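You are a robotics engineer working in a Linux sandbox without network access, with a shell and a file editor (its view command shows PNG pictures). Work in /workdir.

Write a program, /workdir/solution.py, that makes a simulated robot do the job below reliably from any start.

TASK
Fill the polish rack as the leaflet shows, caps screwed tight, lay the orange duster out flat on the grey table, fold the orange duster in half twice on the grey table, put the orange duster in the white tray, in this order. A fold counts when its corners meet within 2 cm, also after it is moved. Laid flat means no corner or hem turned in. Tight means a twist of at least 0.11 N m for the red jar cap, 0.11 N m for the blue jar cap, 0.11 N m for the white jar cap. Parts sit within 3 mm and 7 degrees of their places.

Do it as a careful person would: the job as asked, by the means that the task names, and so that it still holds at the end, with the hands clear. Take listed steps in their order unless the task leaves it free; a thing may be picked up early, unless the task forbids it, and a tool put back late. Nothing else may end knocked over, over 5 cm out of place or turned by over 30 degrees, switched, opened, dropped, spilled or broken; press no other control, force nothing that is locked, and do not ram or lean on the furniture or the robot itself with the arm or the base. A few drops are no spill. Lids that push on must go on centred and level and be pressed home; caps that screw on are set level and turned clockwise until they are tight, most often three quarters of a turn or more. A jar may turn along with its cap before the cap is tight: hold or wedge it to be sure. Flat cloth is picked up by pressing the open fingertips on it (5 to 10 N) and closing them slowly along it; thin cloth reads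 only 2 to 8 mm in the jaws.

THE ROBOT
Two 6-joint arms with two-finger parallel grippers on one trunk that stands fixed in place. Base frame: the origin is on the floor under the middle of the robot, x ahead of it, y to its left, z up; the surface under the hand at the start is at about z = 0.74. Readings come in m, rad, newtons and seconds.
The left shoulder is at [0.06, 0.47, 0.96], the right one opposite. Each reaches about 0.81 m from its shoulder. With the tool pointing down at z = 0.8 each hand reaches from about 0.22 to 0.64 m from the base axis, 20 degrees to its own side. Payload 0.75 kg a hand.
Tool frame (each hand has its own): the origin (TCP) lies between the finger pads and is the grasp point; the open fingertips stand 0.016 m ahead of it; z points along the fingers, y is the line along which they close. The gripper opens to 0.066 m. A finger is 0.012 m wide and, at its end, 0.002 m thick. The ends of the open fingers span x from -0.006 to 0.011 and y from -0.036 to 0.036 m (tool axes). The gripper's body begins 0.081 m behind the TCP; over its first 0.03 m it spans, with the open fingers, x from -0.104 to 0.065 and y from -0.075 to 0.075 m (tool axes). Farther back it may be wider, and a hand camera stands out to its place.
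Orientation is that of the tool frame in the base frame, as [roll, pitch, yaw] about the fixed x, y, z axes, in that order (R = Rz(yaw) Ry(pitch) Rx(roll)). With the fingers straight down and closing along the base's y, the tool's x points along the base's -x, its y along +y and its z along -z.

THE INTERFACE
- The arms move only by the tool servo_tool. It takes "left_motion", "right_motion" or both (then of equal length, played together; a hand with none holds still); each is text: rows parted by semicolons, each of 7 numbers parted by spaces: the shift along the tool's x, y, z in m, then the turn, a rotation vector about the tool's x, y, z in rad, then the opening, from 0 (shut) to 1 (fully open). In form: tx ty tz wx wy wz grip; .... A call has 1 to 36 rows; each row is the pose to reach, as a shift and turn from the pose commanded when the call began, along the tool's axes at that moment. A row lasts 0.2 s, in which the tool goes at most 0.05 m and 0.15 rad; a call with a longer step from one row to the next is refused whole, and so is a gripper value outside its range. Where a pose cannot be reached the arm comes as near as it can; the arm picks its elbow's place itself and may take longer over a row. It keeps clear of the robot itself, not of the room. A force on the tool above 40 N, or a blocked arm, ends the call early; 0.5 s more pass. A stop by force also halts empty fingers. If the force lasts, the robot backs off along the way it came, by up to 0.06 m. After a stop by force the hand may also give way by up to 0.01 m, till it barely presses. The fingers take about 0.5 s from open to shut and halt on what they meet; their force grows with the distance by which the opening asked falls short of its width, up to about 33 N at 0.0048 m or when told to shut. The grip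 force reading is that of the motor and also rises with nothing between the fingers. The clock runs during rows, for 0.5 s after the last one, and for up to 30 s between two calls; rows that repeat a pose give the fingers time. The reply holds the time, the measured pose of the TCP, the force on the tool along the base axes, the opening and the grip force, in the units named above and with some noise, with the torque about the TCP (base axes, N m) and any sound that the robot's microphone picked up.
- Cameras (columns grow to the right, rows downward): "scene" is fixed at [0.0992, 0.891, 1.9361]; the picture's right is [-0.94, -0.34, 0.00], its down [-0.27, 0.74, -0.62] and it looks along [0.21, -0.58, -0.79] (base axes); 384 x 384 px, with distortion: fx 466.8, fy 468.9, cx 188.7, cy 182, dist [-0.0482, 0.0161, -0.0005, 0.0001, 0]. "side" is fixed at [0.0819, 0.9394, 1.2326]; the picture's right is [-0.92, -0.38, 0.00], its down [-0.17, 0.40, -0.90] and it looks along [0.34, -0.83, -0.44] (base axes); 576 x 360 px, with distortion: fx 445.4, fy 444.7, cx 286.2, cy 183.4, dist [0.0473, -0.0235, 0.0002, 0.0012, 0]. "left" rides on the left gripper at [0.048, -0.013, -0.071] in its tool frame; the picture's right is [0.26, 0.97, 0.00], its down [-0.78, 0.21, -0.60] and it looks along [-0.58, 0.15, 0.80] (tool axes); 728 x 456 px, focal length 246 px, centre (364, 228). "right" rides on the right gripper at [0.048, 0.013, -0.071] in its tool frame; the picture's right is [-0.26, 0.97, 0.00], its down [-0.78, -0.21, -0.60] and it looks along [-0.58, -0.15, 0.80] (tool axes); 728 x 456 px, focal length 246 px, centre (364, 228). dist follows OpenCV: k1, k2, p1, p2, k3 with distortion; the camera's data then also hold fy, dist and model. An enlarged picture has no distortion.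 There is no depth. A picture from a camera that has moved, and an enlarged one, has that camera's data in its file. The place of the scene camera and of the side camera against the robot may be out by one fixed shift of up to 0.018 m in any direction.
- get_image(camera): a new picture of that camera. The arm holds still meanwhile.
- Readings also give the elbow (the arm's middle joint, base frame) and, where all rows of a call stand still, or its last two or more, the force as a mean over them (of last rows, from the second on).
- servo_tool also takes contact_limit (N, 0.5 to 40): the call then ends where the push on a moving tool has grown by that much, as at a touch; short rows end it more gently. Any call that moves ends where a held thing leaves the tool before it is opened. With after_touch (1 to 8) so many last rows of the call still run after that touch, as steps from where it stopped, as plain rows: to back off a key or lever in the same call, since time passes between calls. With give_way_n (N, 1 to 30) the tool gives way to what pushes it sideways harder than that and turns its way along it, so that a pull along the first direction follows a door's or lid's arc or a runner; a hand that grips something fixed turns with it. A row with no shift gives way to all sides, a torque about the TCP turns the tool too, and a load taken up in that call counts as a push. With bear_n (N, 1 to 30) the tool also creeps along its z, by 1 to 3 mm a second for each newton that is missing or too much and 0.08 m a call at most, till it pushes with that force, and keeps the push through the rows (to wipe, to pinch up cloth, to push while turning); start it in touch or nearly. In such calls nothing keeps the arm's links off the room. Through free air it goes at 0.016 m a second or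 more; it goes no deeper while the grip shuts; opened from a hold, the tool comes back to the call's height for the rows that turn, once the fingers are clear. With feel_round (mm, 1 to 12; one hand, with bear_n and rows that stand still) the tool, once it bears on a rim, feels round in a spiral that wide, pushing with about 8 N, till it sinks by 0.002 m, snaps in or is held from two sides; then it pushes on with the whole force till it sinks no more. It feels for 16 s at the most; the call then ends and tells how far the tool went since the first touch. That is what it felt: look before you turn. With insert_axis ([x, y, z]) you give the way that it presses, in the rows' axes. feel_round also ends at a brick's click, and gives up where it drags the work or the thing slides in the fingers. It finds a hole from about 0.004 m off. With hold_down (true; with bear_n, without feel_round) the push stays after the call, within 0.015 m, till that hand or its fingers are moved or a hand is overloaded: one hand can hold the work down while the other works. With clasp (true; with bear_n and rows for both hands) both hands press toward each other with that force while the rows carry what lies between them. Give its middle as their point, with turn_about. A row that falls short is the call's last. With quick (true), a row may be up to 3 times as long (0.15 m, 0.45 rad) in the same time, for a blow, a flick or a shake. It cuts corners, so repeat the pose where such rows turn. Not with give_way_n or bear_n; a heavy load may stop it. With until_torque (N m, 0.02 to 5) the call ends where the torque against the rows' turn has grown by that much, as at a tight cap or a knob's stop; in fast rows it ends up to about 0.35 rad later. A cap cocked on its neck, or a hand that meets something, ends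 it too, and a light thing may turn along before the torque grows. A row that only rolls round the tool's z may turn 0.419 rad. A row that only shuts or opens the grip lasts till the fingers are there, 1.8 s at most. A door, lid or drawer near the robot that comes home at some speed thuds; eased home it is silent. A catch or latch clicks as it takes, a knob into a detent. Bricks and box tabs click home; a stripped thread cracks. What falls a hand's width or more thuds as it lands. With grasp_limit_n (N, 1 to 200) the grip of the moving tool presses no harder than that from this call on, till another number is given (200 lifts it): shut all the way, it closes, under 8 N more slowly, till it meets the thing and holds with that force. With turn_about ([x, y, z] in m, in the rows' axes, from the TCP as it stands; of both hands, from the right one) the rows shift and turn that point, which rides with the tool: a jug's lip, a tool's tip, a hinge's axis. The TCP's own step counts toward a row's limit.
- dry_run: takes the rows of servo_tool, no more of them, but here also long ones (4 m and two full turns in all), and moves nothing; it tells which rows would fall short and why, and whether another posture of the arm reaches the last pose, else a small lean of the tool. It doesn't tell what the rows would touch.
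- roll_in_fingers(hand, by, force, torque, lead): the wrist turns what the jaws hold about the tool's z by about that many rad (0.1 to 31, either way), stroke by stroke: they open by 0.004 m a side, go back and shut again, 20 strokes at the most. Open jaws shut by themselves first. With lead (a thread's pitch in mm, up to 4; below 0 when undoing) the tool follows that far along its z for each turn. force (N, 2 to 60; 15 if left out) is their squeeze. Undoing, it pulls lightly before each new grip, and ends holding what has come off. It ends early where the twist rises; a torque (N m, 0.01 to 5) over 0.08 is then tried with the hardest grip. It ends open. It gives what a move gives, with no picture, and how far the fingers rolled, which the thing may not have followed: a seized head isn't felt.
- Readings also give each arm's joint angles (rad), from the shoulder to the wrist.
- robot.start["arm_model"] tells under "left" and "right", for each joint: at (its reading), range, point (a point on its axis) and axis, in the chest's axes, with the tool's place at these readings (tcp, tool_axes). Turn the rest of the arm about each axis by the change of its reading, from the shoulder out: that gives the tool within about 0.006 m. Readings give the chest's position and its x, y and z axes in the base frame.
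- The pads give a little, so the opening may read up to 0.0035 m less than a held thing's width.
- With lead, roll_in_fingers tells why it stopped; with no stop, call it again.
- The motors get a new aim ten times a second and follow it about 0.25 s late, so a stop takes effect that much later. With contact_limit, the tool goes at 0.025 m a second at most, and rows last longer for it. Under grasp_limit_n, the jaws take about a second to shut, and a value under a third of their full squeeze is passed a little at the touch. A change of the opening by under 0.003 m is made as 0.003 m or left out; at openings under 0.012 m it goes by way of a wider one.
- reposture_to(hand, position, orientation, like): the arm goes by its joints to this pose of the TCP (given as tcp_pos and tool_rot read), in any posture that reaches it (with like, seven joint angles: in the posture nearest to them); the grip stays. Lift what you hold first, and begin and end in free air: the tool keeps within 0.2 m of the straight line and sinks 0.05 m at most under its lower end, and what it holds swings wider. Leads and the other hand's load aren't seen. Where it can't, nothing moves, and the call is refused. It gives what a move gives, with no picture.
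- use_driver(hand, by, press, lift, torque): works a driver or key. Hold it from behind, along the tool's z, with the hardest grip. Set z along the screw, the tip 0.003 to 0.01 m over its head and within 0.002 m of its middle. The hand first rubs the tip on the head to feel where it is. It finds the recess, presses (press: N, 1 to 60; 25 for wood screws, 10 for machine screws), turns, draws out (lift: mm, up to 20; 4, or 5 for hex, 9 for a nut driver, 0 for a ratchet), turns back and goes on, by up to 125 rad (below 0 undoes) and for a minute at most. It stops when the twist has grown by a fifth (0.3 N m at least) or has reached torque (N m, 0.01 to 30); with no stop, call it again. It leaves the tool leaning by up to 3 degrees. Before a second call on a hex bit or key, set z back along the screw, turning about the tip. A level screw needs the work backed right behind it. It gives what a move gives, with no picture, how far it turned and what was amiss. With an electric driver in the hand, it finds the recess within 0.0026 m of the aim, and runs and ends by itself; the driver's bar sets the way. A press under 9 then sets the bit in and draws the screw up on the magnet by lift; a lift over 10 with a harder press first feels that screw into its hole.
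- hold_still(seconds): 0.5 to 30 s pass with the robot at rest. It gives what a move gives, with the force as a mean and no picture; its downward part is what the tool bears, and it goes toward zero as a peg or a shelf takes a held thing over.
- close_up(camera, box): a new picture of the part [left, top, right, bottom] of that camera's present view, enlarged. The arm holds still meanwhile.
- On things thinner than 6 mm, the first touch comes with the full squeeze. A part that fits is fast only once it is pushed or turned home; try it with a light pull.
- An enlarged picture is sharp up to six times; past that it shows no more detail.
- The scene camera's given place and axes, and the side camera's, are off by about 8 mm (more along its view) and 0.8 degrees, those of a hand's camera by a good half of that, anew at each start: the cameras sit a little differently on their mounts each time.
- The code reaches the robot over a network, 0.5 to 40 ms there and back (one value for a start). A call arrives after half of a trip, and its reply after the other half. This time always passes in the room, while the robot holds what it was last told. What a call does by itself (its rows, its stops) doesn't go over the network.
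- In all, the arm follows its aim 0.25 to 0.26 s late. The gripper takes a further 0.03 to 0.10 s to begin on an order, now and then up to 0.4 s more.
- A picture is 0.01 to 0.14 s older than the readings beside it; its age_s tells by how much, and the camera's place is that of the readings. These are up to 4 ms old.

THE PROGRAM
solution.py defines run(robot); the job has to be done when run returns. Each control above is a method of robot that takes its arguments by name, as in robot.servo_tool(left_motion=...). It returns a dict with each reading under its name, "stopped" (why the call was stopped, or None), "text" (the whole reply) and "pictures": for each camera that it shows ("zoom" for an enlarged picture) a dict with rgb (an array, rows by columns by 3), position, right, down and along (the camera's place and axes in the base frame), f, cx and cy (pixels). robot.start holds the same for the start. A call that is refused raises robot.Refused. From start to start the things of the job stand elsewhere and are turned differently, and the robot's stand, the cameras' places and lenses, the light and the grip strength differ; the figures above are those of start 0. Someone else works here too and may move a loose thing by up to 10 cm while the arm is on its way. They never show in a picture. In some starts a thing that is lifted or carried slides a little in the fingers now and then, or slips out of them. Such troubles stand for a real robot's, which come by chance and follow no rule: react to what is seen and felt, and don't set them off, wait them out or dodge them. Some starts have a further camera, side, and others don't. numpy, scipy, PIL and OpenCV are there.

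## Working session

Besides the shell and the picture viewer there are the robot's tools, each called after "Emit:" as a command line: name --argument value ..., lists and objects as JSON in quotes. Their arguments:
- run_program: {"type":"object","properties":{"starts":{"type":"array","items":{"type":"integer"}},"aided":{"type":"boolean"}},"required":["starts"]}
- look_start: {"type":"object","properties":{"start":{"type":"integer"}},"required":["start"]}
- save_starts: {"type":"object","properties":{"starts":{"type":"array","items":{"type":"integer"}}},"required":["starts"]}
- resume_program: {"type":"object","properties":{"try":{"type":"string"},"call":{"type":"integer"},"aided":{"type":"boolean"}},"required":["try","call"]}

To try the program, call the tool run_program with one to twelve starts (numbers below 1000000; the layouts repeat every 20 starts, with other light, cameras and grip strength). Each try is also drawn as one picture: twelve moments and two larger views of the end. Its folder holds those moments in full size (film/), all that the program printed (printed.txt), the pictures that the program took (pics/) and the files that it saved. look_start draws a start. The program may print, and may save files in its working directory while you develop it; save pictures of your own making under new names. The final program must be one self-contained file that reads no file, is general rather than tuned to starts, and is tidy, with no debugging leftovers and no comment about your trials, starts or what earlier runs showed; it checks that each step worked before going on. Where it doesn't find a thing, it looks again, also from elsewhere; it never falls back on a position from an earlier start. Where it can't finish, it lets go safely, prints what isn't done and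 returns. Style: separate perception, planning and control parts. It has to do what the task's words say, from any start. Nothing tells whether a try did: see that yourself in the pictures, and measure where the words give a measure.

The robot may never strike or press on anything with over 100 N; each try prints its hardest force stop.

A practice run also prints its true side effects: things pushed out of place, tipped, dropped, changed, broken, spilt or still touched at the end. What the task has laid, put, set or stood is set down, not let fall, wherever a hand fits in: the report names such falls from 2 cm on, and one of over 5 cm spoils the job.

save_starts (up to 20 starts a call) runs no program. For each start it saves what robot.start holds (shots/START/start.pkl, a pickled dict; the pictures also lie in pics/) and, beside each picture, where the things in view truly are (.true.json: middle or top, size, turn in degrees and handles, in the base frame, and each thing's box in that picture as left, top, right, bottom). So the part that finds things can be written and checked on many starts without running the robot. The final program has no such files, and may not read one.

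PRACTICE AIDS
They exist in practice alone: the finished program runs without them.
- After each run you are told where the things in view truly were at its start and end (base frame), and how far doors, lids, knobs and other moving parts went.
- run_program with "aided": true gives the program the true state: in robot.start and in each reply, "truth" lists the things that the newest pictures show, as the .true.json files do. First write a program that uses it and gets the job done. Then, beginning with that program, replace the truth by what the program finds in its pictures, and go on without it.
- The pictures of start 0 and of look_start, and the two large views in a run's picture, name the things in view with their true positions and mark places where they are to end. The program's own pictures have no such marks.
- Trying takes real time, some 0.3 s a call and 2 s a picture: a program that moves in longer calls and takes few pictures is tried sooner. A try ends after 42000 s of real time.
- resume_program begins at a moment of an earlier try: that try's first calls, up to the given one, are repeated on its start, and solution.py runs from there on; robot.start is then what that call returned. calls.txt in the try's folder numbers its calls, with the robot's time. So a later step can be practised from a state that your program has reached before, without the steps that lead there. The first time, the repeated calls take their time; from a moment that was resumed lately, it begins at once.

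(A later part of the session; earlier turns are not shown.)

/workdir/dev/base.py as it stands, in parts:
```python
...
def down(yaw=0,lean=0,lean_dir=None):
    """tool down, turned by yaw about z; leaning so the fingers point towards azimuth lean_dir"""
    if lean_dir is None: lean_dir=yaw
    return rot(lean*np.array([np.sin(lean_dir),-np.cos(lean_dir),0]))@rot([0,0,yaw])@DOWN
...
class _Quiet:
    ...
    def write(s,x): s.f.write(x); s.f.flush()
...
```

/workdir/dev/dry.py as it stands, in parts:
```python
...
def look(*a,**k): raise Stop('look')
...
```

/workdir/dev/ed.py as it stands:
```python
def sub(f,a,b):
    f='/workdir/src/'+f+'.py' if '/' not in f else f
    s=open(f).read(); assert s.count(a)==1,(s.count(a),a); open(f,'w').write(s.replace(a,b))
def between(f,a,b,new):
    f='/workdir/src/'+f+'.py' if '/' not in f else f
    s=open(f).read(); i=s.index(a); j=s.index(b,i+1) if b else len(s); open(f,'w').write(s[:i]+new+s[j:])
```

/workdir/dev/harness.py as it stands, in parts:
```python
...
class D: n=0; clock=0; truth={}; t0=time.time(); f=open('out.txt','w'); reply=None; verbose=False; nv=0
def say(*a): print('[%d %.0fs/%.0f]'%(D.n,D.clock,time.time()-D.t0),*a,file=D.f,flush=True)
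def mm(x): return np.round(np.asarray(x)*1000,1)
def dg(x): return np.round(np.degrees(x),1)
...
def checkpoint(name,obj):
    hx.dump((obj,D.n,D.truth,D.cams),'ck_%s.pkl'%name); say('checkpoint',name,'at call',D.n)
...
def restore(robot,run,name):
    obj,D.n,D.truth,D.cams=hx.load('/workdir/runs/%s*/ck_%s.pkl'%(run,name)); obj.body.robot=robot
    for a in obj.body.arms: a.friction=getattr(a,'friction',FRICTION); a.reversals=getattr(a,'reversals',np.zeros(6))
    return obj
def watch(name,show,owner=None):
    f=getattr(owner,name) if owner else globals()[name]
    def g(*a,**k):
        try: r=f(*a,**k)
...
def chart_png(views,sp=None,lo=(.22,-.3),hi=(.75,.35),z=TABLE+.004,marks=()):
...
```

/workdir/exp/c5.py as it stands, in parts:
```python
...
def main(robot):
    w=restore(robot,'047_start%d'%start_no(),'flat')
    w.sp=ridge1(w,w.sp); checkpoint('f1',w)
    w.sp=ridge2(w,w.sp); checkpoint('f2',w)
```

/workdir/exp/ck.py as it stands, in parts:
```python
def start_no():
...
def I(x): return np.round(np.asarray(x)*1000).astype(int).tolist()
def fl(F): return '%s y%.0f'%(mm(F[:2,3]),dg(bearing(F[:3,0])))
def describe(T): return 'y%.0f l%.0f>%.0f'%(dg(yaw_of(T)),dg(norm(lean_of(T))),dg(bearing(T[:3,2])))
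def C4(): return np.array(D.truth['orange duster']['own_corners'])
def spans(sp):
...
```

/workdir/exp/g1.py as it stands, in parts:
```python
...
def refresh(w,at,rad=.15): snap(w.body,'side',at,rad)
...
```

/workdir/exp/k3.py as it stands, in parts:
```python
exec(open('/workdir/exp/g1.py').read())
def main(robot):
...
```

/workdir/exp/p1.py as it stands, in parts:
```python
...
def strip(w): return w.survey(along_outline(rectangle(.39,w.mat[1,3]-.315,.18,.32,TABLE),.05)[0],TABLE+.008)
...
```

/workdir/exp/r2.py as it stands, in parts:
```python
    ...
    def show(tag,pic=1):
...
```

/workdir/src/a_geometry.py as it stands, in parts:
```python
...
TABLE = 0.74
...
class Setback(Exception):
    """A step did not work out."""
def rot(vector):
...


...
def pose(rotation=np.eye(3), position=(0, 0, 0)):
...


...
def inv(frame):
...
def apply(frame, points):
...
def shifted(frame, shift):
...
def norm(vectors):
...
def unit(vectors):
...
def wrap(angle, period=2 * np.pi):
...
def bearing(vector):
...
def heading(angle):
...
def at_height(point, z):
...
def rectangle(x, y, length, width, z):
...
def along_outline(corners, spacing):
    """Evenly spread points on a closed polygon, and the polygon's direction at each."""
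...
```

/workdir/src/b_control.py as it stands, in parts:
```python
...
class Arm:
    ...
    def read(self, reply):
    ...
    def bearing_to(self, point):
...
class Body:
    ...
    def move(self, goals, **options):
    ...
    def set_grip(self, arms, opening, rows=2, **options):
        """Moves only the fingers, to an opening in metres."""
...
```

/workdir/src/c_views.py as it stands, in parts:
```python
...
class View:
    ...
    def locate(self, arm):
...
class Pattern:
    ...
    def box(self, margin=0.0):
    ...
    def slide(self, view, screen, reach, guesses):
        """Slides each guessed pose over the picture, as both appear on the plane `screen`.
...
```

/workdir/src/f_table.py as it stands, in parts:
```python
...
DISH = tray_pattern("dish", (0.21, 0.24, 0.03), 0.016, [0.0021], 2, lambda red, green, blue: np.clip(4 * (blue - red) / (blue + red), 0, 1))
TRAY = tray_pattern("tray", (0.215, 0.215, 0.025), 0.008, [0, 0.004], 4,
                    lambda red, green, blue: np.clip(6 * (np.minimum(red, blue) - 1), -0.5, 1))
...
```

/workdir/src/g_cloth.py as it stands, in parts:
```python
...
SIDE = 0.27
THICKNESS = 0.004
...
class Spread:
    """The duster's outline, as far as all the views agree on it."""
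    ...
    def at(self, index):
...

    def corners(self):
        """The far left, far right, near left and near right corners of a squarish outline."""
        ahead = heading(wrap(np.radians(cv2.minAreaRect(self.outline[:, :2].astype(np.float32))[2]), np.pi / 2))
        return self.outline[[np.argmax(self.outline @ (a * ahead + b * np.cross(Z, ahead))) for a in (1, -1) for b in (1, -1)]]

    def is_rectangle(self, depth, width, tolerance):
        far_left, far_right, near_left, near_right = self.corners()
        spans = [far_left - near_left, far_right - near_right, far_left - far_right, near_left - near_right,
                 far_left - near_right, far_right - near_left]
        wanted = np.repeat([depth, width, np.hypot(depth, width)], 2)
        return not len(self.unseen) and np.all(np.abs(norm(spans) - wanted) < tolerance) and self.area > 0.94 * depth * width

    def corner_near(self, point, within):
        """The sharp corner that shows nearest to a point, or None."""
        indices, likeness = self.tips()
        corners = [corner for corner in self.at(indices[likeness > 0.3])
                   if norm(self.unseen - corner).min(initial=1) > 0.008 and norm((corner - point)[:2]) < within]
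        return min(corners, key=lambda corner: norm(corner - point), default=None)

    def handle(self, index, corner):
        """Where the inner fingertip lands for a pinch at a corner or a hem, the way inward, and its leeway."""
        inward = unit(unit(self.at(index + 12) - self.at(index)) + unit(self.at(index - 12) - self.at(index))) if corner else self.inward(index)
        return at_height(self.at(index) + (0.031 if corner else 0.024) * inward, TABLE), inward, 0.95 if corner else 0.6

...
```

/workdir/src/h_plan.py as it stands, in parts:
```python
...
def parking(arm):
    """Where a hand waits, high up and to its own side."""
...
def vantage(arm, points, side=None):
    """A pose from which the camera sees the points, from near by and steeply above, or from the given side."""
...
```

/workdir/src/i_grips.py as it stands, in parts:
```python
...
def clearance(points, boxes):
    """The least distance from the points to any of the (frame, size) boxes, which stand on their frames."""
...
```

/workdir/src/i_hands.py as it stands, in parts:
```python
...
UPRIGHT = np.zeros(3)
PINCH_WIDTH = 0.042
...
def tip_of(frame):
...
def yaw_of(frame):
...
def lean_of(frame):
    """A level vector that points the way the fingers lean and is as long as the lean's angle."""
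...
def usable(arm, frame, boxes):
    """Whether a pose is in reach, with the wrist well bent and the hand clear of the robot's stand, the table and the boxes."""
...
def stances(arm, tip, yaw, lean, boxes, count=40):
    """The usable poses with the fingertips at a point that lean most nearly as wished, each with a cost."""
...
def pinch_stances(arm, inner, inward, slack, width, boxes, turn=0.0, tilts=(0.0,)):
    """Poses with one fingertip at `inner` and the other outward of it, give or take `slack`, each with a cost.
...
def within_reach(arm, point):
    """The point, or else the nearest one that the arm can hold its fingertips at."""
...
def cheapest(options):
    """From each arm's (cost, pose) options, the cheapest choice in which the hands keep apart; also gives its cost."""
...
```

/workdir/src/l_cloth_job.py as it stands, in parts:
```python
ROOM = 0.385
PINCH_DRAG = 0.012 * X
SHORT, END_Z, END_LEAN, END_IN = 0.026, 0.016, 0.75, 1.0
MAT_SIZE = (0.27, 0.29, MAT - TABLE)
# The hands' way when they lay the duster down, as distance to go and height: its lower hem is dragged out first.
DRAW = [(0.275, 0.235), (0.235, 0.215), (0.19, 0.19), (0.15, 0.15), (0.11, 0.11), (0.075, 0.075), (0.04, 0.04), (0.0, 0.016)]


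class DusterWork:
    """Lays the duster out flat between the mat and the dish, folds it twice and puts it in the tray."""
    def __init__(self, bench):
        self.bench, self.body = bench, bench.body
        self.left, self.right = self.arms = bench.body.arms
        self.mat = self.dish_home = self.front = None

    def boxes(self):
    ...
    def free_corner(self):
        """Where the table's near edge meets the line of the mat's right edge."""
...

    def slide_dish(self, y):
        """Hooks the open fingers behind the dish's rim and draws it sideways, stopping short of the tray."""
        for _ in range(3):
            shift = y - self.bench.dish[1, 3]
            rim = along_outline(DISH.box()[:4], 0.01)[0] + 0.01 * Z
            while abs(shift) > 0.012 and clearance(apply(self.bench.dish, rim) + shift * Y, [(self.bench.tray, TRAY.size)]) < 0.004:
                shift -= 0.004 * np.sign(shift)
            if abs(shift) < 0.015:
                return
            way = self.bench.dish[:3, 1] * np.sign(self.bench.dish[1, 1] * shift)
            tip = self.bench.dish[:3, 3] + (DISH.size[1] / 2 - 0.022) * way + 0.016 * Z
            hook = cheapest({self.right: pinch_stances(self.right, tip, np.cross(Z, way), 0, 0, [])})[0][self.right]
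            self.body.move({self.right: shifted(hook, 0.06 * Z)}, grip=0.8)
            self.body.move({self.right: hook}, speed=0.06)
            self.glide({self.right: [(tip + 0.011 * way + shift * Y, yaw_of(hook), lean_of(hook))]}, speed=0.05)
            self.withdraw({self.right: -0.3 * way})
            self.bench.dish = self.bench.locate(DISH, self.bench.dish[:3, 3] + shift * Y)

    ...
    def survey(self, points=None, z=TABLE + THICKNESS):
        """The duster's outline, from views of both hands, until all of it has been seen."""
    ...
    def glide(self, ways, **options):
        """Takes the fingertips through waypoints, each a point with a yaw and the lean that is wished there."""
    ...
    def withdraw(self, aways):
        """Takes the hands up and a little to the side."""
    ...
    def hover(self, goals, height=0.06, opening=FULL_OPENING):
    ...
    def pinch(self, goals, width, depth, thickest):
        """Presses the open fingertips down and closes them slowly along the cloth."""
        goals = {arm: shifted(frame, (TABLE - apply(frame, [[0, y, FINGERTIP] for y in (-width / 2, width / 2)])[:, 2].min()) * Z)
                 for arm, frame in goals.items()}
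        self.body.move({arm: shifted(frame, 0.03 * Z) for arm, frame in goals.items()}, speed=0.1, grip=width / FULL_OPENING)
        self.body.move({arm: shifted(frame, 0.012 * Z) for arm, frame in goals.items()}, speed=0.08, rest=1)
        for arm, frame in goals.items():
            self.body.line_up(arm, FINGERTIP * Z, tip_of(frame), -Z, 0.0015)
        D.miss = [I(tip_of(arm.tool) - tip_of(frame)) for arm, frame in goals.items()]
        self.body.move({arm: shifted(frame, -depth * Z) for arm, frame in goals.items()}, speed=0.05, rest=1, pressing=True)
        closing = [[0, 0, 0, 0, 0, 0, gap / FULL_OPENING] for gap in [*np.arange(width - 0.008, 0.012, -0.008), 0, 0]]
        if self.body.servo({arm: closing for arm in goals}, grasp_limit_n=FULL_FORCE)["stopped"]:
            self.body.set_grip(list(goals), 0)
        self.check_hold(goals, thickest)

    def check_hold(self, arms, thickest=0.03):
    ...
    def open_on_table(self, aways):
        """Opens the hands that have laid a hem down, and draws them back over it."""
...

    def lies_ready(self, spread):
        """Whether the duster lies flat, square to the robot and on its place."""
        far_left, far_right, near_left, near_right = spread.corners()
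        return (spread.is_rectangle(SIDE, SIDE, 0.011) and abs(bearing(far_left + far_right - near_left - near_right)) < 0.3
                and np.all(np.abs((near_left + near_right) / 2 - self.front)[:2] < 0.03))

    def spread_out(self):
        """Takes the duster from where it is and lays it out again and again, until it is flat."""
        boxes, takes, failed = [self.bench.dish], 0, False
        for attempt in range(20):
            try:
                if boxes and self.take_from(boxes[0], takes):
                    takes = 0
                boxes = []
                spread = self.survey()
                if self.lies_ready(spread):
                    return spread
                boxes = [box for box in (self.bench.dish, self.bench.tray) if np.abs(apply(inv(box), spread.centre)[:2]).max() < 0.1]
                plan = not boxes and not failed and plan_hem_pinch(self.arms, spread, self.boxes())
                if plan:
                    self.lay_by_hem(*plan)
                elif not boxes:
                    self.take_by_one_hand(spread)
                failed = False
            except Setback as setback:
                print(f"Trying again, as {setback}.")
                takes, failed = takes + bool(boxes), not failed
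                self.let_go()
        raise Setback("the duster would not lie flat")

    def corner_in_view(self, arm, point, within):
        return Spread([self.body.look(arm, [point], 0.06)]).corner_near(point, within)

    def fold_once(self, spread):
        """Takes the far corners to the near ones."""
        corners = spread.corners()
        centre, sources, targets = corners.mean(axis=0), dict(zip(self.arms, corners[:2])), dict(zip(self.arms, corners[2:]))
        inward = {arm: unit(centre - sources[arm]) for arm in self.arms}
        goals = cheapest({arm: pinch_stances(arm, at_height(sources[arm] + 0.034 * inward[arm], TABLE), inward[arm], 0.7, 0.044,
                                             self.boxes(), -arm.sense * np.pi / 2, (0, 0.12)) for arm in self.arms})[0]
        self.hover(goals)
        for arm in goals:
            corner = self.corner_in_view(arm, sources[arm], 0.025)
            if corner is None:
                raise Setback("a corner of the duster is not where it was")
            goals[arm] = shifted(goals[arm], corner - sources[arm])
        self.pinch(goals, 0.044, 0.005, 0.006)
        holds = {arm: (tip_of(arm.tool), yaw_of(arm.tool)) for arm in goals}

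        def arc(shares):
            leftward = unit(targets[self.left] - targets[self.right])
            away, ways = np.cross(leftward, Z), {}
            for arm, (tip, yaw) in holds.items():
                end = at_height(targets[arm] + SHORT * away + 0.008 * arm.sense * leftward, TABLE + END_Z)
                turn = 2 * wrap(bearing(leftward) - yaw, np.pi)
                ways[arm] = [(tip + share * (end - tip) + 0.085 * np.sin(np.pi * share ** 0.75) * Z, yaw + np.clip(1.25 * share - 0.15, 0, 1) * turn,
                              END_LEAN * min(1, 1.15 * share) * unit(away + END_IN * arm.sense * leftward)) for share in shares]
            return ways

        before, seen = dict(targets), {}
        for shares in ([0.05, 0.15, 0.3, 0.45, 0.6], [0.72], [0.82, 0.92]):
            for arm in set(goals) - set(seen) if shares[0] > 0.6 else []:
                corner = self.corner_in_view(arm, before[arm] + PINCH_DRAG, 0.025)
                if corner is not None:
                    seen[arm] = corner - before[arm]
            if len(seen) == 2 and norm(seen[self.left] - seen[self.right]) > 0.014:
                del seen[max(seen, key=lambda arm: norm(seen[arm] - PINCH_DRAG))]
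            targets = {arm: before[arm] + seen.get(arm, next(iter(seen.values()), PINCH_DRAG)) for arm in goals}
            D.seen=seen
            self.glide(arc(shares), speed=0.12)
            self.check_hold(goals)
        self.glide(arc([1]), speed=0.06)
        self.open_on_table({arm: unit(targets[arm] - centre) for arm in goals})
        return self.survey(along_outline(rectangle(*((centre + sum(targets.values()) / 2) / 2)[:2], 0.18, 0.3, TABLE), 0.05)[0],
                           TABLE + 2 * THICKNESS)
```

View /workdir/start0/pics/000_scene.png

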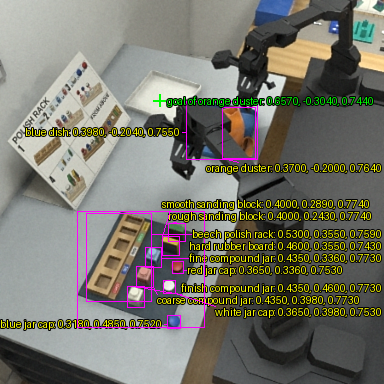

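```bash
cd /workdir && cat src/k_rack_job.py; sed -n 1,30p src/a_geometry.py; cat build.py; cat exp/c3.py exp/c1.py
```

```text
SAFE_HEIGHT = MAT + 0.085
FULL_FORCE = 200
# With this grip the pads slip on a cap once it is well past tight.
CAP_FORCE = 17
POCKET_DEPTH = RACK_TOP - RACK_FLOOR
STROKE_START, STROKE_END = 2.6, -2.1


class RackWork:
    """Fills the rack with the left hand."""

    def __init__(self, bench):
        self.bench, self.body, self.arm = bench, bench.body, bench.body.left
        self.parts = leaflet_parts()
        self.seated = []
        self.ground = bench.rack @ pose(position=[-0.11, 0.03, 0.02])
        self.grip = self.taken_from = None

    def seat(self, part, depth=CAP_SET):
        rise = JAR.size[2] - depth if part.form is CAP else 0
        return self.bench.rack @ pose(position=[POCKET_X, POCKETS[part.pocket], RACK_FLOOR + rise])

    def obstacles(self, but):
        boxes = [(self.bench.rack, RACK_SIZE)]
        for part in self.parts:
            if part is not but and part.frame is not None:
                boxes += solid_boxes(part.form, self.seat(part, CAP_TIGHT) if part in self.seated else part.frame)
        return boxes

    def rise(self):
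        """Lifts the hand clear of everything on the mat."""
        lift = SAFE_HEIGHT - apply(self.arm.tool, PAD)[2]
        if lift > 0.004:
            self.body.move({self.arm: nearest_reachable(self.arm, shifted(self.arm.tool, lift * Z))}, speed=0.12)

    def register_rack(self, view):
        """Takes the rack's pose from a view; tells whether the view showed it."""
        contents = [apply(inv(self.bench.rack) @ self.seat(part, CAP_TIGHT), part.form.points) for part in self.seated]
        rack = refit_rack(view, self.bench.rack, contents)
        if rack is not None:
            self.bench.rack = rack
            for points in contents:
                view.hide(apply(rack, points))
        return rack is not None

    def survey(self, wanted):
        """Finds the rack and the loose parts, looking farther and from other sides until the wanted part shows."""
        self.rise()
        for widen, sides in ((0, (0.0, 2.2, -2.2)), (0.08, (3.1, 1.5, -1.5)), (0.16, (0.7, -0.7, 2.6))):
            ground = apply(self.ground, along_outline(rectangle(0, 0, 0.28 + widen, 0.36 + widen, 0), 0.06)[0])
            views = []
            for side in sides:
                self.body.move({self.arm: vantage(self.arm, ground, heading(side))}, grip=1, rest=2)
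                views.append(self.body.look(self.arm, ground, 0.03))
            if not any([self.register_rack(view) for view in views[::-1]]):
                self.bench.search_rack(self.arm)
            taken = [apply(self.bench.rack, RACK_OUTLINE)]
            for part in self.parts:
                if part not in self.seated:
                    part.frame = find_part(views, part, ground.mean(axis=0), 0.28, taken)
                    taken += [] if part.frame is None else [apply(part.frame, part.form.points)]
            if wanted.frame is not None:
                return
        raise Setback(f"the {wanted.name} was not found")

    def hover_over(self, part):
        """Brings the open hand over the part and looks, until the part stands where the hand expects it."""
        for _ in range(5):
            grip = choose_grip(self.arm, part, self.seat(part), self.obstacles(part))
            taking = part.frame @ grip.tool
            hover = shifted(taking, -taking[:3, 2] * (SAFE_HEIGHT - apply(taking, PAD)[2]))
            self.rise()
            self.body.move({self.arm: nearest_reachable(self.arm, hover)}, grip=1, rest=2)
            view = self.body.look(self.arm, apply(part.frame, part.form.points), 0.02)
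            fit = best_pose([view], part.form, [part.frame], part.frame, tilt=0.01)
            if fit.matched < 0.6 or fit.visible < 0.4:
                self.survey(part)
                continue
            moved, part.frame = norm(fit.frame[:3, 3] - part.frame[:3, 3]), fit.frame
            if moved < 0.01:
                return grip
        raise Setback(f"the {part.name} could not be made out")

    def take(self, part, grip):
        """Grips the part and lifts it a little."""
        taking = part.frame @ grip.tool
        gap = max(part.form.size[2] - part.form.shoulder - 0.008, 0) + part.form.bite + 0.005
        target, way = apply(taking, PAD), taking[:3, 2]
        self.body.move({self.arm: shifted(taking, -(gap + 0.006) * way)}, speed=0.1, grip=grip.opening / FULL_OPENING)
        self.body.creep(self.arm, PAD, target, way, [gap])
        self.body.line_up(self.arm, PAD, target, way, within=0.0012)
        if self.body.creep(self.arm, PAD, target, way, [0.55 * gap, 0.004, 0, 0]) > 0.004:
            raise Setback(f"the fingers met something on their way to the {part.name}")
        self.body.line_up(self.arm, PAD, target, way, within=0.0012)
        self.body.set_grip([self.arm], 0, grasp_limit_n=CAP_FORCE if part.form is CAP else FULL_FORCE)
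        self.grip = Grip(inv(squared_in_jaws(inv(self.arm.tool) @ part.frame, grip)), grip.width, grip.opening)
        self.check_hold(part)
        self.taken_from = self.arm.tool
        self.body.move({self.arm: shifted(self.arm.tool, 0.014 * Z)}, speed=0.06, rest=1)
        self.see_in_hand(part)

    def check_hold(self, part):
        if not -0.005 < self.arm.opening - self.grip.width < 0.004:
            raise Setback(f"the {part.name} is not between the fingers")

    def see_in_hand(self, part):
        """Measures how the part sits in the fingers."""
        self.check_hold(part)
        expected = self.arm.tool @ inv(self.grip.tool)
        view = self.body.look(self.arm, apply(expected, part.form.points), 0.008)
        fit = fit_in_hand(view, part.form, expected)
        if fit.matched < 0.6:
            raise Setback(f"the {part.name} sits askew in the fingers")
        self.grip.tool = inv(fit.frame) @ view.tool

    def cross_to(self, part, goal):
        """Carries the part over to a pose of the tool, as low as is safe."""
        outline = [along_outline(rectangle(0, 0, *part.form.size[:2], z), 0.008)[0] for z in (0, 0.015)]
        way = lowest_crossing(self.arm, goal, apply(inv(self.grip.tool), np.vstack(outline)), self.obstacles(part))
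        if self.body.move({self.arm: way[0]}, speed=0.1) or self.body.follow({self.arm: way[1:]}, speed=0.1):
            raise Setback(f"the way with the {part.name} was cut short")

    def carry(self, part, depth):
        """Holds the part over its seat and looks at both, until neither has shifted; returns the seat's pose."""
        for _ in range(4):
            cost, seat = choose_turn(self.arm, part.form, self.seat(part), self.grip, self.arm.joints[5], self.obstacles(part))
            if cost == np.inf:
                raise Setback(f"the {part.name} cannot be set into its place as it is held")
            turn, goal = inv(self.seat(part)) @ seat, shifted(seat @ self.grip.tool, (depth + 0.014) * Z)
            self.cross_to(part, goal)
            self.body.move({self.arm: shifted(goal, -0.004 * Z)}, speed=0.08, rest=2)
            self.see_in_hand(part)
            view = self.body.look(self.arm)
            view.hide(apply(view.tool @ inv(self.grip.tool), part.form.points))
            if not self.register_rack(view):
                raise Setback("the rack is not where it was")
            seat = self.seat(part) @ turn
            miss = inv(seat) @ self.arm.tool @ inv(self.grip.tool)
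            if norm(miss[:2, 3]) < 0.008 and np.all(np.abs(rotvec(miss[:3, :3])) < [0.05, 0.05, 1 if part.form is CAP else 0.03]):
                return seat
        raise Setback(f"the {part.name} cannot be brought over its place")

    def lower(self, part, seat, depth):
        """Lowers the held part in, feeling for the way where it catches; tells whether it is then seen to sit."""
        foot, target = inv(self.grip.tool)[:3, 3], seat[:3, 3]
        twist = rotvec(seat[:3, :3] @ self.grip.tool[:3, :3] @ self.arm.tool[:3, :3].T)[2]
        if part.form is not CAP and abs(twist) > 0.008:
            self.body.roll(self.arm, -twist)
        self.body.creep(self.arm, foot, target, -Z, [depth + 0.006, depth + 0.003, depth + 0.003])
        self.body.line_up(self.arm, foot, target - 0.0005 * X, -Z)
        if self.body.stir_down(self.arm, foot, target + max(depth - 0.007, 0) * Z - 0.0005 * X) > 0.003:
            self.body.feel_in(self.arm)
        if self.body.creep(self.arm, foot, target, -Z, [0.003, -0.001]) > 0.55 * depth:
            return False
        return fit_in_seat(self.body.look(self.arm, apply(seat, part.form.points), 0.012), part, seat) is not None

    def set_in(self, part):
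        depth = CAP_SET if part.form is CAP else POCKET_DEPTH
        for _ in range(4):
            seat = self.carry(part, depth)
            if self.lower(part, seat, depth):
                self.taken_from = None
                return
            self.body.move({self.arm: shifted(seat @ self.grip.tool, (depth + 0.014) * Z)}, speed=0.05, rest=1)
            self.see_in_hand(part)
        raise Setback(f"the {part.name} does not go into its place")

    def grip_cap_anew(self, cap, turned):
        """Opens the fingers, rolls the wrist back and grips the cap squarely."""
        self.body.set_grip([self.arm], CAP.size[0] + 0.011)
        target = apply(self.seat(cap), (CAP.size[2] - CAP.bite + 0.001 - min(turned * THREAD_LEAD, CAP_TIGHT - CAP_SET)) * Z)
        tool = pose(downward(self.arm.bearing_to(target) + STROKE_START), target + FINGERTIP * Z)
        for _ in range(4):
            if norm(self.arm.tool[:3, 3] - tool[:3, 3]) > 0.003 or angle_between(self.arm.tool[:3, 2], -Z) > 0.035:
                self.body.move({self.arm: shifted(tool, 0.005 * Z)}, turn_rate=0.72)
                self.body.creep(self.arm, FINGERTIP * Z, target, -Z, [0, 0])
            while self.arm.joints[5] < STROKE_START - 0.3:
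                self.body.roll(self.arm, max(self.arm.joints[5] - STROKE_START, -1.7))
            self.body.line_up(self.arm, FINGERTIP * Z, target, -Z)
            if norm(apply(self.arm.tool, FINGERTIP * Z) - target) < 0.003:
                break
        self.body.set_grip([self.arm], 0, grasp_limit_n=CAP_FORCE + max(0.0, turned - 12))
        if abs(self.arm.opening - CAP.size[0]) > 0.004:
            raise Setback(f"the {cap.name} is not on its jar")

    def tighten(self):
        """Turns on in small steps; tells whether the cap then resists as a tight one does.

        The wrist's readings include its friction, so the marks lie well above the twist that is asked for.
        """
        readings = []
        for _ in range(8):
            self.body.roll(self.arm, 0.1)
            readings.append(self.arm.twist)
            if len(readings) > 1 and (readings[-1] > 0.29 or sum(readings[-3:]) > 0.65):
                return True
        return np.mean(readings[-4:]) > 0.17

    def screw_tight(self, cap, held_true):
        """Turns the cap stroke by stroke until it is tight."""
        turned = 0.0
        while turned < 20:
            if not held_true or self.arm.joints[5] < STROKE_END + 0.3:
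                self.grip_cap_anew(cap, turned)
            held_true, start = True, self.arm.joints[5]
            stopped = self.body.roll(self.arm, min(start - STROKE_END, 1.7), THREAD_LEAD, 0.14 if turned < 7 else 0.08, until_torque=0.12)
            if abs(self.arm.opening - CAP.size[0]) > 0.004:
                raise Setback(f"the fingers slipped off the {cap.name}")
            if (stopped or self.arm.twist > 0.14) and self.tighten():
                return
            turned += start - self.arm.joints[5]
        raise Setback(f"the {cap.name} does not get tight")

    def let_go(self, part):
        """Opens the fingers and lifts the hand away; a part that is not in its place is first put back."""
        if self.taken_from is not None and self.arm.opening > 0.012:
            self.cross_to(part, shifted(self.taken_from, 0.018 * Z))
            points = apply(inv(self.grip.tool), part.form.points)
            lowest = points[np.argmin(points @ self.taken_from[2, :3])]
            ground = at_height(apply(self.taken_from, lowest), apply(part.frame, part.form.points)[:, 2].min())
            self.body.creep(self.arm, lowest, ground, -Z, [0.006, 0.001])
        self.taken_from = None
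        self.body.set_grip([self.arm], self.arm.opening + 0.008)
        if apply(self.arm.tool, PAD)[2] < SAFE_HEIGHT - 0.02:
            self.body.move({self.arm: shifted(self.arm.tool, -0.028 * self.arm.tool[:3, 2])}, speed=0.08)
        self.rise()

    def height_over_seat(self, part):
        """Looks at the part's place; returns how high over its seat the part stands there, or None if it does not."""
        self.body.set_grip([self.arm], FULL_OPENING)
        for side in (None, 3.1, 0.0):
            if side is not None:
                self.body.move({self.arm: vantage(self.arm, apply(self.bench.rack, RACK_OUTLINE), heading(side))}, rest=2)
            if self.register_rack(self.body.look(self.arm)):
                seat = self.seat(part, CAP_TIGHT)
                frame = fit_in_seat(self.body.look(self.arm, apply(seat, part.form.points), 0.015), part, seat)
                if frame is not None:
                    part.frame = frame
                    return (inv(seat) @ frame)[2, 3]
        part.frame = None
        return None

    def put_in(self, part):
        on_jar = False
        for _ in range(6):
            tight = part.form is not CAP
            try:
                if not on_jar:
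                    if part.frame is None:
                        self.survey(part)
                    self.take(part, self.hover_over(part))
                    self.set_in(part)
                if part.form is CAP:
                    held = inv(self.grip.tool)
                    self.screw_tight(part, not on_jar and angle_between(held[:3, 2], -Z) < 0.06 and norm(held[:2, 3]) < 0.002)
                    tight = True
            except Setback as setback:
                print(f"Trying again, as {setback}.")
            self.let_go(part)
            height = self.height_over_seat(part)
            if tight and height is not None and height < 0.002:
                self.seated.append(part)
                return
            on_jar = part.form is CAP and height is not None
        raise Setback(f"the {part.name} would not go into its place")

    def fill(self):
        self.body.move({self.arm: nearest_reachable(self.arm, pose(downward(), apply(self.bench.rack, [-0.02, 0, 0.12])))})
        self.body.warm_up(self.arm)
        for part in self.parts:
            self.put_in(part)
"""Fill the polish rack, then spread, fold and put away the duster.

The file has five parts: geometry, control, perception, planning and the job itself.
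Lengths are in metres and angles in radians. Poses are 4 x 4 matrices in the base frame.
"""
import contextlib
import copy
import itertools
from dataclasses import dataclass

import cv2
import numpy as np
from scipy.optimize import least_squares
from scipy.spatial.transform import Rotation

# ======================================================================================
# Geometry
# ======================================================================================

X, Y, Z = np.eye(3)
TABLE = 0.74
MAT = TABLE + 0.006
FINGERTIP = 0.016
FULL_OPENING = 0.066


class Setback(Exception):
    """A step did not work out."""


#!/usr/bin/env python
# usage: build.py [exp file] [NAME=value ...]   (no exp file: final build)
import sys,glob
src=''.join(open(f).read() for f in sorted(glob.glob('/workdir/src/*.py'))).rstrip('\n')+'\n'
if len(sys.argv)>1:
    src+='\n'+open('/workdir/dev/harness.py').read()+'\n'+''.join('%s=%r\n'%tuple(a.split('=',1)) for a in sys.argv[2:])+open('/workdir/exp/%s.py'%sys.argv[1]).read()
open('/workdir/solution.py','w').write(src)
compile(src,'solution.py','exec')
exec(open('/workdir/exp/f2.py').read())
KS=[(.4,.05,.030),(.55,.055,.030),(.3,.045,.026)]
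def main(robot):
    w=DusterWork(ready(robot)); w.make_room(); say('front',mm(w.front)); checkpoint('room',w); n=start_no()
    w.sp=w.spread_out(); checkpoint('flat',w)
    w.sp=w.fold_once(w.sp); label(); w.lay=D.lay; checkpoint('f1',w)
    w.sp=ridge(w,w.sp,w.left,width=[.06,.05][n%2]); checkpoint('f2',w); k=KS[n%3]; say('K',k)
    for i in range(2): w.sp=put(w,*take(w,w.sp,*k,pics=i==0),k[0],pics=i==0)
exec(open('/workdir/exp/ck.py').read())
def main(robot):
    w=DusterWork(ready(robot)); w.make_room(); say('front',mm(w.front)); checkpoint('room',w)
    w.sp=w.spread_out(); checkpoint('flat',w)
    w.sp=w.fold_once(w.sp,[0,.01][start_no()%2]); checkpoint('f1',w)
```

```bash
cd /workdir && sed -n '/^class Pattern/,$p' src/c_views.py | head -30; sed -n '/^def clearance/,/^$/p' src/i_grips.py; cp src/l_cloth_job.py dev/l_cloth_job_v8.py; python - <<'E'
exec(open('/workdir/dev/ed.py').read())
f='/workdir/src/l_cloth_job.py'
s=open(f).read()
s=s.replace('''ROOM = 0.385
PINCH_DRAG = 0.012 * X
SHORT, END_Z, END_LEAN, END_IN = 0.026, 0.016, 0.75, 1.0
''','''RIDGE_E, ALONG, INNER, WIDTH2, TILT2, SHORT, ASIDE, END_Z, END_LEAN, TOW_H = 0.002, 0.05, 0.034, 0.048, 0.4, 0.032, 0.004, 0.022, 0.6, 0.055
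''')
s=s.replace('''(0.04, 0.04), (0.0, 0.016)]
''','''(0.04, 0.04), (0.0, 0.016)]
# The same for the duster that hangs from its middle line, with the hands' lean.
DRAW_DOUBLED = [(0.2, 0.146, 0.21), (0.16, 0.124, 0.32), (0.11, 0.096, 0.42), (0.07, 0.071, 0.56), (0.035, 0.043, 0.7), (0.0, 0.016, 0.7)]
''')
s=s.replace("self.mat = self.dish_home = self.front = None","self.mat = self.edge = self.front = self.homes = self.trail = None")
a=s.index("    def slide_dish"); b=s.index("    def survey")
s=s[:a]+'''    def slide(self, pattern, frame, goal):
        """Takes the dish or the tray by its right wall and slides it to a goal; returns where it then stands."""
        for _ in range(3):
            ahead = heading(wrap(bearing(frame[:3, 0]), 2 * np.pi / pattern.turns))
            turn = wrap(bearing(goal[:3, 0]) - bearing(ahead), 2 * np.pi / pattern.turns)
            if norm((goal - frame)[:2, 3]) < 0.018 and abs(turn) < 0.09:
                break
            motion = pose(rot(turn * Z), at_height(goal[:3, 3] - rot(turn * Z) @ frame[:3, 3], 0))
            inward = np.cross(Z, ahead)
            inner = at_height(frame[:3, 3] - (pattern.size[1] / 2 - 0.018) * inward - 0.06 * ahead, TABLE + 0.011)
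            options = pinch_stances(self.right, inner, inward, 0, 0.032, [], turn)
            hold = min(options, key=lambda option: option[0] + 9 * (not usable(self.right, motion @ option[1], [])))[1]
            self.hover({self.right: hold}, 0.06, 0.032)
            self.body.move({self.right: hold}, speed=0.06, rest=1)
            self.body.set_grip([self.right], 0, grasp_limit_n=25)
            self.body.move({self.right: shifted(hold, 0.004 * Z)}, speed=0.03, pressing=True)
            self.body.move({self.right: shifted(motion @ hold, 0.004 * Z)}, speed=0.06, turn_rate=0.25, pressing=True)
            self.body.move({self.right: motion @ hold}, speed=0.03, rest=1, pressing=True)
            self.body.set_grip([self.right], 0.024)
            self.withdraw({self.right: UPRIGHT})
            frame = self.bench.locate(pattern, goal[:3, 3])
        return frame

    def make_room(self):
        """Finds the place for the duster, and slides the dish aside if that is too narrow."""
        self.edge, mat_side = self.free_corner()[:2]
        self.mat = pose(position=[self.edge + 0.21, mat_side + MAT_SIZE[1] / 2, TABLE])
        self.bench.dish = self.bench.locate(DISH, self.bench.dish[:3, 3])
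        self.bench.tray = self.bench.locate(TRAY, [self.edge + 0.39, mat_side - 0.52, TABLE])
        self.homes = self.bench.dish, self.bench.tray
        left_side = min(mat_side, 0.23)
        x, y = self.bench.dish[:2, 3]
        if apply(self.bench.dish, DISH.box())[:, 1].max() > left_side - 0.375:
            aside = pose(position=[min(x, self.edge + 0.135), left_side - 0.4 - DISH.size[1] / 2, TABLE])
            self.bench.dish = self.slide(DISH, self.bench.dish, aside)
        y = left_side - 0.2
        farthest = min(arm.shoulder[0] + np.sqrt(0.67 ** 2 - (abs(y - arm.shoulder[1]) - SIDE / 2) ** 2) for arm in self.arms)
        self.front = np.array([max(self.edge + 0.03, min(0.33, farthest - SIDE)), y, TABLE])

    def put_back(self):
        """Slides the tray and the dish to where they stood."""
        dish, tray = self.homes
        self.bench.tray = self.slide(TRAY, self.bench.locate(TRAY, self.bench.tray[:3, 3]), tray)
        self.bench.dish = self.slide(DISH, self.bench.locate(DISH, self.bench.dish[:3, 3]), dish)
        if max(norm((frame - home)[:2, 3]) for frame, home in zip((self.bench.dish, self.bench.tray), self.homes)) > 0.04:
            raise Setback("the dish or the tray is not back in its place")

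'''+s[b:]
s=s.replace("        D.miss = [I(tip_of(arm.tool) - tip_of(frame)) for arm, frame in goals.items()]\n","")
a=s.index("    def lies_ready"); b=s.index("    def spread_out")
s=s[:a]+'''    def lies_ready(self, spread):
        """Whether the duster lies flat on the bare table, and near enough to its place for both hands."""
        return (spread.is_rectangle(SIDE, SIDE, 0.011) and abs(bearing(spread.axis(X))) < 0.4
                and clearance(spread.outline, self.boxes()) > 0.004 and spread.outline[:, 0].min() > self.edge
                and norm((spread.centre - self.front - SIDE / 2 * X)[:2]) < 0.055)

'''+s[b:]
a=s.index("    def corner_in_view")
s=s[:a]+'''    def fold_once(self, spread):
        """Pinches up the middle line with both hands, so that the halves hang side by side, and lays them down."""
        far_left, far_right, near_left, near_right = corners = spread.corners()
        leftward = unit(far_left + near_left - far_right - near_right)
        away = np.cross(leftward, Z)
        middle, turn = at_height(corners.mean(axis=0) + RIDGE_E * away, TABLE), -bearing(away)
        goals = cheapest({arm: pinch_stances(arm, middle - 0.105 * arm.sense * leftward + PINCH_WIDTH / 2 * away, away, 0,
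                                             PINCH_WIDTH, self.boxes(), turn) for arm in self.arms})[0]
        self.hover(goals)
        self.pinch(goals, PINCH_WIDTH, 0.004, 0.012)
        tips, yaws = {arm: tip_of(arm.tool) for arm in goals}, {arm: yaw_of(arm.tool) for arm in goals}
        span, end = norm(tips[self.left] - tips[self.right]), np.array([max(0.315, self.edge + 0.025), self.front[1] + 0.028, TABLE])

        def waypoint(arm, x, z, lean):
            return within_reach(arm, end + [x, -arm.sense * span / 2, z]), yaws[arm] + turn, lean * X + 0.3 * arm.sense * Y

        self.glide({arm: [(at_height(tips[arm], TABLE + z), yaws[arm], lean_of(arm.tool)) for z in (0.06, 0.15)] for arm in goals}, speed=0.1)
        self.check_hold(goals)
        self.glide({arm: [waypoint(arm, 0.2, 0.16, 0.21)] for arm in goals}, speed=0.12, rest=2)
        self.glide({arm: [waypoint(arm, *step) for step in DRAW_DOUBLED] for arm in goals}, speed=0.1)
        self.open_on_table({arm: -X for arm in goals})
        return end + SIDE / 4 * X

    def far_left_corner(self, expected):
        """The far left corner of the folded duster and the way its far hem runs, as the left hand sees them."""
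        around = expected + rectangle(-0.06, -0.02, 0.2, 0.14, 0)
        for side in (Y, None):
            self.body.move({self.left: vantage(self.left, around, side)}, grip=1, rest=1)
            end = Spread([self.body.look(self.left)], TABLE + 0.007).left_end(expected)
            if end is not None:
                self.body.move({self.left: parking(self.left)})
                return end
        raise Setback("the left end of the duster is not where it was")

    def fold_twice(self, strip):
        """Pinches the right end, draws the duster toward that arm's side, and takes this end over to the other one."""
        arm, (far_left, far_right, near_left, near_right) = self.right, strip.corners()
        way = unit(far_left + near_left - far_right - near_right)
        hem = strip.edge(far_right + ALONG * np.cross(Z, way), way)
        goals = cheapest({arm: pinch_stances(arm, at_height(hem + INNER * way, TABLE), way, 0, WIDTH2, self.boxes(), 0,
                                             (TILT2, 0.3, 0.2))})[0]
        self.hover(goals)
        self.pinch(goals, WIDTH2, 0.004, 0.009)
        tip, yaw, lean = tip_of(arm.tool), yaw_of(arm.tool), lean_of(arm.tool)
        room = strip.centre[1] - apply(self.bench.dish, DISH.box())[:, 1].max()
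        back = np.clip(room - 0.065, 0, 0.16) * way
        self.glide({arm: [(tip + step, yaw, lean) for step in (0.04 * Z, 0.065 * Z - 0.4 * back, 0.08 * Z - back + 0.03 * way)]}, speed=0.1, rest=1)
        self.check_hold(goals)
        corner, onward = self.far_left_corner(far_left - back)
        start, end = tip - back, at_height(corner + (ALONG + ASIDE) * np.cross(Z, onward) - SHORT * onward, TABLE + END_Z)
        turn = wrap(bearing(onward) - bearing(way))

        def waypoint(share):
            rise = 0.1 * (np.sin(np.pi * share) if share < 0.5 else 2 * np.sqrt(share * (1 - share)))
            return start + share * (end - start) + rise * Z, yaw + share * turn, (1 - share) * lean - share * END_LEAN * onward

        self.glide({arm: [waypoint(share) for share in (0.3, 0.45, 0.6, 0.7, 0.8, 0.9, 0.96)]}, speed=0.11)
        self.check_hold(goals)
        self.glide({arm: [waypoint(1)]}, speed=0.06)
        self.open_on_table({arm: onward})
        self.trail = np.cross(onward, Z)
        return corner - SIDE / 4 * (onward + self.trail)

    def shove(self, stack, turn, place):
        """Presses the open fingertips lightly on the folded duster, turns it and slides it to a place."""
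        arm, start, end = self.right, at_height(stack.centre, TABLE + 0.011), at_height(place, TABLE + 0.011)
        way = [(start + share ** 2 * (end - start), arm.bearing_to(end) - turn * max(0, 1 - 1.8 * share), UPRIGHT) for share in np.linspace(0, 1, 8)]
        goals = cheapest({arm: stances(arm, *way[0], self.boxes(), 1)})[0]
        self.hover(goals, 0.05, 0.05)
        self.body.move({arm: shifted(goals[arm], 0.013 * Z)}, speed=0.08, rest=1)
        self.body.move(goals, speed=0.03, rest=1, pressing=True)
        self.glide({arm: way[1:]}, speed=0.08, pressing=True)
        self.withdraw({arm: UPRIGHT})

    def tow(self, stack):
        """Lifts the duster by the crease of its first fold and draws it over the tray's left wall, so that it never hangs."""
        arm, tray = self.right, self.bench.tray
        crease = stack.edge(stack.centre - SIDE / 4 * self.trail, self.trail)
        goals = cheapest({arm: pinch_stances(arm, at_height(crease + 0.039 * self.trail, TABLE + 0.02), self.trail, 0, 0.05,
                                             self.boxes(), 0, (0.7, 0.6, 0.5))})[0]
        self.hover(goals)
        self.pinch(goals, 0.05, 0.002, 0.02)
        tip, yaw = at_height(tip_of(arm.tool), TABLE), yaw_of(arm.tool)
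        ahead = heading(wrap(bearing(tray[:3, 0]), np.pi / 2))
        back = np.cross(Z, ahead)
        lane, turn = at_height(tray[:3, 3] - 0.015 * ahead, TABLE), wrap(bearing(back) - bearing(self.trail))
        steps = [(0.107, TOW_H), (0.05, TOW_H), (0.0, TOW_H - 0.008), (-0.045, 0.038), (-0.065, 0.03)]
        way = [(lane + y * back + z * Z, yaw + turn, 0.7 * back) for y, z in steps if y < (tip - lane) @ back]
        self.glide({arm: [(tip + 0.04 * Z, yaw, 0.7 * self.trail), *way]}, speed=0.08)
        self.check_hold(goals)
        self.open_on_table({arm: -back})
        self.trail = back

    def survey_stack(self, place, z=TABLE):
        stack = self.survey(along_outline(rectangle(*place[:2], 0.2, 0.2, z), 0.04)[0], z + 3 * THICKNESS)
        self.trail = stack.axis(self.trail)
        return stack

    def put_away(self, stack):
        dish_far = apply(self.bench.dish, DISH.box())[:, 0].max()
        near = pose(rot(-0.1 * Z), [dish_far + 0.132, self.bench.dish[1, 3], TABLE])
        self.bench.tray = self.slide(TRAY, self.bench.locate(TRAY, self.bench.tray[:3, 3]), near)
        place = self.bench.tray[:3, 3] + [-0.05, 0.24, 0]
        for _ in range(4):
            turn, off = wrap(np.pi / 2 - 0.1 - bearing(self.trail)), norm((stack.centre - place)[:2])
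            if abs(turn) < 0.2 and off < 0.02:
                break
            self.shove(stack, turn, place)
            trail, self.trail = self.trail, rot(turn * Z) @ self.trail
            stack = self.survey_stack(place)
            if off > 0.1 and norm((stack.centre - place)[:2]) > 0.8 * off:
                self.trail = stack.axis(trail)
        self.tow(stack)
        self.bench.tray = self.bench.locate(TRAY, self.bench.tray[:3, 3])
        return self.survey_stack(self.bench.tray[:3, 3], TABLE + 0.004)
'''
open(f,'w').write(s)
f='/workdir/src/g_cloth.py'
s=open(f).read()
a=s.index("    def corners(self)"); b=s.index("    def is_rectangle")
s=s[:a]+'''    def axis(self, direction):
        """The way along a side of a squarish outline that is nearest to a direction."""
        angle = np.radians(cv2.minAreaRect(self.outline[:, :2].astype(np.float32))[2])
        return heading(bearing(direction) + wrap(angle - bearing(direction), np.pi / 2))

    def corners(self):
        """The far left, far right, near left and near right corners of a squarish outline."""
        ahead = self.axis(X)
        return self.outline[[np.argmax(self.outline @ (a * ahead + b * np.cross(Z, ahead))) for a in (1, -1) for b in (1, -1)]]

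    def edge(self, point, inward):
        """Where the outline crosses the line through a point near it."""
        offsets = (self.outline - point) * [1, 1, 0]
        near = (norm(np.cross(offsets, inward)) < 0.006) & (norm(offsets) < 0.04)
        if not near.any():
            raise Setback("the duster's edge is not where it should be")
        return self.outline[near].mean(axis=0)

'''+s[b:]
a=s.index("    def corner_near"); b=s.index("    def handle(self")
s=s[:a]+'''    def left_end(self, expected):
        """The far left corner of the duster folded once, and the way its far hem runs into it; None if it does not show."""
        index = np.argmax(self.outline @ (X + Y) - 9 * (norm((self.outline - expected)[:, :2]) > 0.06))
        far_hem, left_hem = self.at(index - np.arange(8, 40)), self.at(index + np.arange(8, 50))
        onward, nearward = unit(far_hem[:8].mean(axis=0) - far_hem[-8:].mean(axis=0)), unit(left_hem[-8:].mean(axis=0) - left_hem[:8].mean(axis=0))
        if (norm((self.at(index) - expected)[:2]) > 0.06 or abs(onward @ nearward) > 0.25
                or norm(self.unseen - self.at(index)).min(initial=1) < 0.06):
            return None
        onward = unit(0.4 * onward + 0.6 * np.cross(nearward, Z))
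        far = np.cross(onward, Z)
        return np.median(left_hem[:20] @ onward) * onward + np.median(far_hem[:15] @ far) * far + self.outline[0, 2] * Z, onward

'''+s[b:]
open(f,'w').write(s)
E
cat > exp/e1.py <<'E'
# folds + tow from a flat checkpoint
exec(open('/workdir/exp/g1.py').read())
for kv in globals().get('P','').split(','):
    if kv: globals()[kv.split('=')[0]]=float(kv.split('=')[1])
def label():
    C=C4(); o=np.argsort(-C[:,1]); L=sorted(o[:2],key=lambda i:C[i,2]); R=sorted(o[2:],key=lambda i:C[i,2]); return [L[0],L[1],R[1],R[0]]
_offs=offs
def offs(tag): _offs(tag,-1)
def shape(sp): return 'spans',spans(sp),'a%.3f'%(sp.area/SIDE**2)
_oot=DusterWork.open_on_table
def _o(w,aw):
    say('end',[(describe(a.tool),I(tip_of(a.tool)[2]-TABLE),float(mm(a.opening))) for a in aw])
    if len(aw)==1 and getattr(D,'pics',1): refresh(w,tip_of(w.right.tool),.17)
    _oot(w,aw)
DusterWork.open_on_table=_o
watch('slide',lambda r,w,p,f,g:(p.name,fl(f),'>',fl(g),'=',fl(r)),DusterWork)
watch('pinch',lambda r,w,G,*a:[(describe(T),float(mm(a.opening))) for a,T in G.items()],DusterWork)
def _ss(sp,w,place,z=TABLE):
    c=sp.centre; chart_png(D.views,sp,c[:2]-.13,c[:2]+.13,z+.012); offs('stack'); return shape(sp),'miss',I((c-place)[:2]),'trail',dg(bearing(w.trail))
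watch('survey_stack',_ss,DusterWork)
watch('far_left_corner',lambda r,w,e:(I(r[0]-e)[:2],dg(bearing(r[1]))),DusterWork)
def adopt(w):
    if not hasattr(w,'edge'):
        w.edge=w.mat[0,3]-.21; w.homes=w.dish_home,w.bench.tray; w.front[1]=min(w.mat[1,3]-.145,.23)-.2
def f1(w):
    c=w.fold_once(w.sp); w.sp=w.survey(along_outline(rectangle(*c[:2],.18,.3,TABLE),.05)[0],TABLE+.008); say(*shape(w.sp)); w.order=label(); checkpoint('f1',w)
def f2(w):
    D.order=w.order; w.sp=w.survey_stack(w.fold_twice(w.sp)); refresh(w,w.sp.centre); checkpoint('f2',w)
def f3(w):
    D.order=w.order; w.sp=w.put_away(w.sp); say('tray',fl(w.bench.tray),'inside',I(.1035-np.abs(apply(inv(w.bench.tray),w.sp.outline)[:,:2]).max())); refresh(w,w.sp.centre); checkpoint('f3',w)
E
cat > exp/d1.py <<'E'
exec(open('/workdir/exp/e1.py').read())
def main(robot):
    w=restore(robot,'047_start%d'%start_no(),'flat'); adopt(w); f1(w); f2(w); f3(w); w.put_back()
E
./build.py d1
```

```text
class Pattern:
    """A low, boxy thing as it looks from above: its lines, six marks, its symmetry and how much a colour is like its own."""
    name: str
    size: tuple
    shape: Shape
    marks: np.ndarray
    turns: int
    likeness: object

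    def box(self, margin=0.0):
        return np.vstack([rectangle(0, 0, self.size[0] + 2 * margin, self.size[1] + 2 * margin, z) for z in (0, self.size[2])])

    def slide(self, view, screen, reach, guesses):
        """Slides each guessed pose over the picture, as both appear on the plane `screen`.

        Returns (guess, shift) pairs, first those that best meet the picture's lines on ground of the right colour.
        """
        chart = Chart([-reach - 0.18] * 2, [reach + 0.18] * 2, 0, 0.002)
        seen = view.sees(apply(screen, chart.points))
        colours = view.colours(apply(screen, chart.points)) / view.white() + 0.03
        lines = line_field(colours, 1.2) * cv2.erode(seen.astype(np.uint8), np.ones((7, 7)))[..., None]
        layers = np.dstack([lines, self.likeness(*np.moveaxis(colours, -1, 0)) * seen]).astype(np.float32)
        eye, (edges, directions), found = apply(inv(screen), view.eye), self.shape.edges(Z), []
        for guess in guesses:
            def cells(points):
                rays = apply(inv(screen) @ guess, points) - eye
                return np.clip((eye - rays * eye[2] / rays[:, 2:])[:, :2] / chart.cell + 90.5, 0, 180)

            stencil = np.zeros((181, 181, 3), np.float32)
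            for margin, weight in ((0.02, -0.04), (0.0, 0.02)):
def clearance(points, boxes):
    """The least distance from the points to any of the (frame, size) boxes, which stand on their frames."""
    gaps = [norm(np.maximum(np.abs(apply(inv(frame), points) - size[2] / 2 * Z) - np.divide(size, 2), 0)).min(initial=1.0)
            for frame, size in boxes]
    return min(gaps, default=1.0)
```

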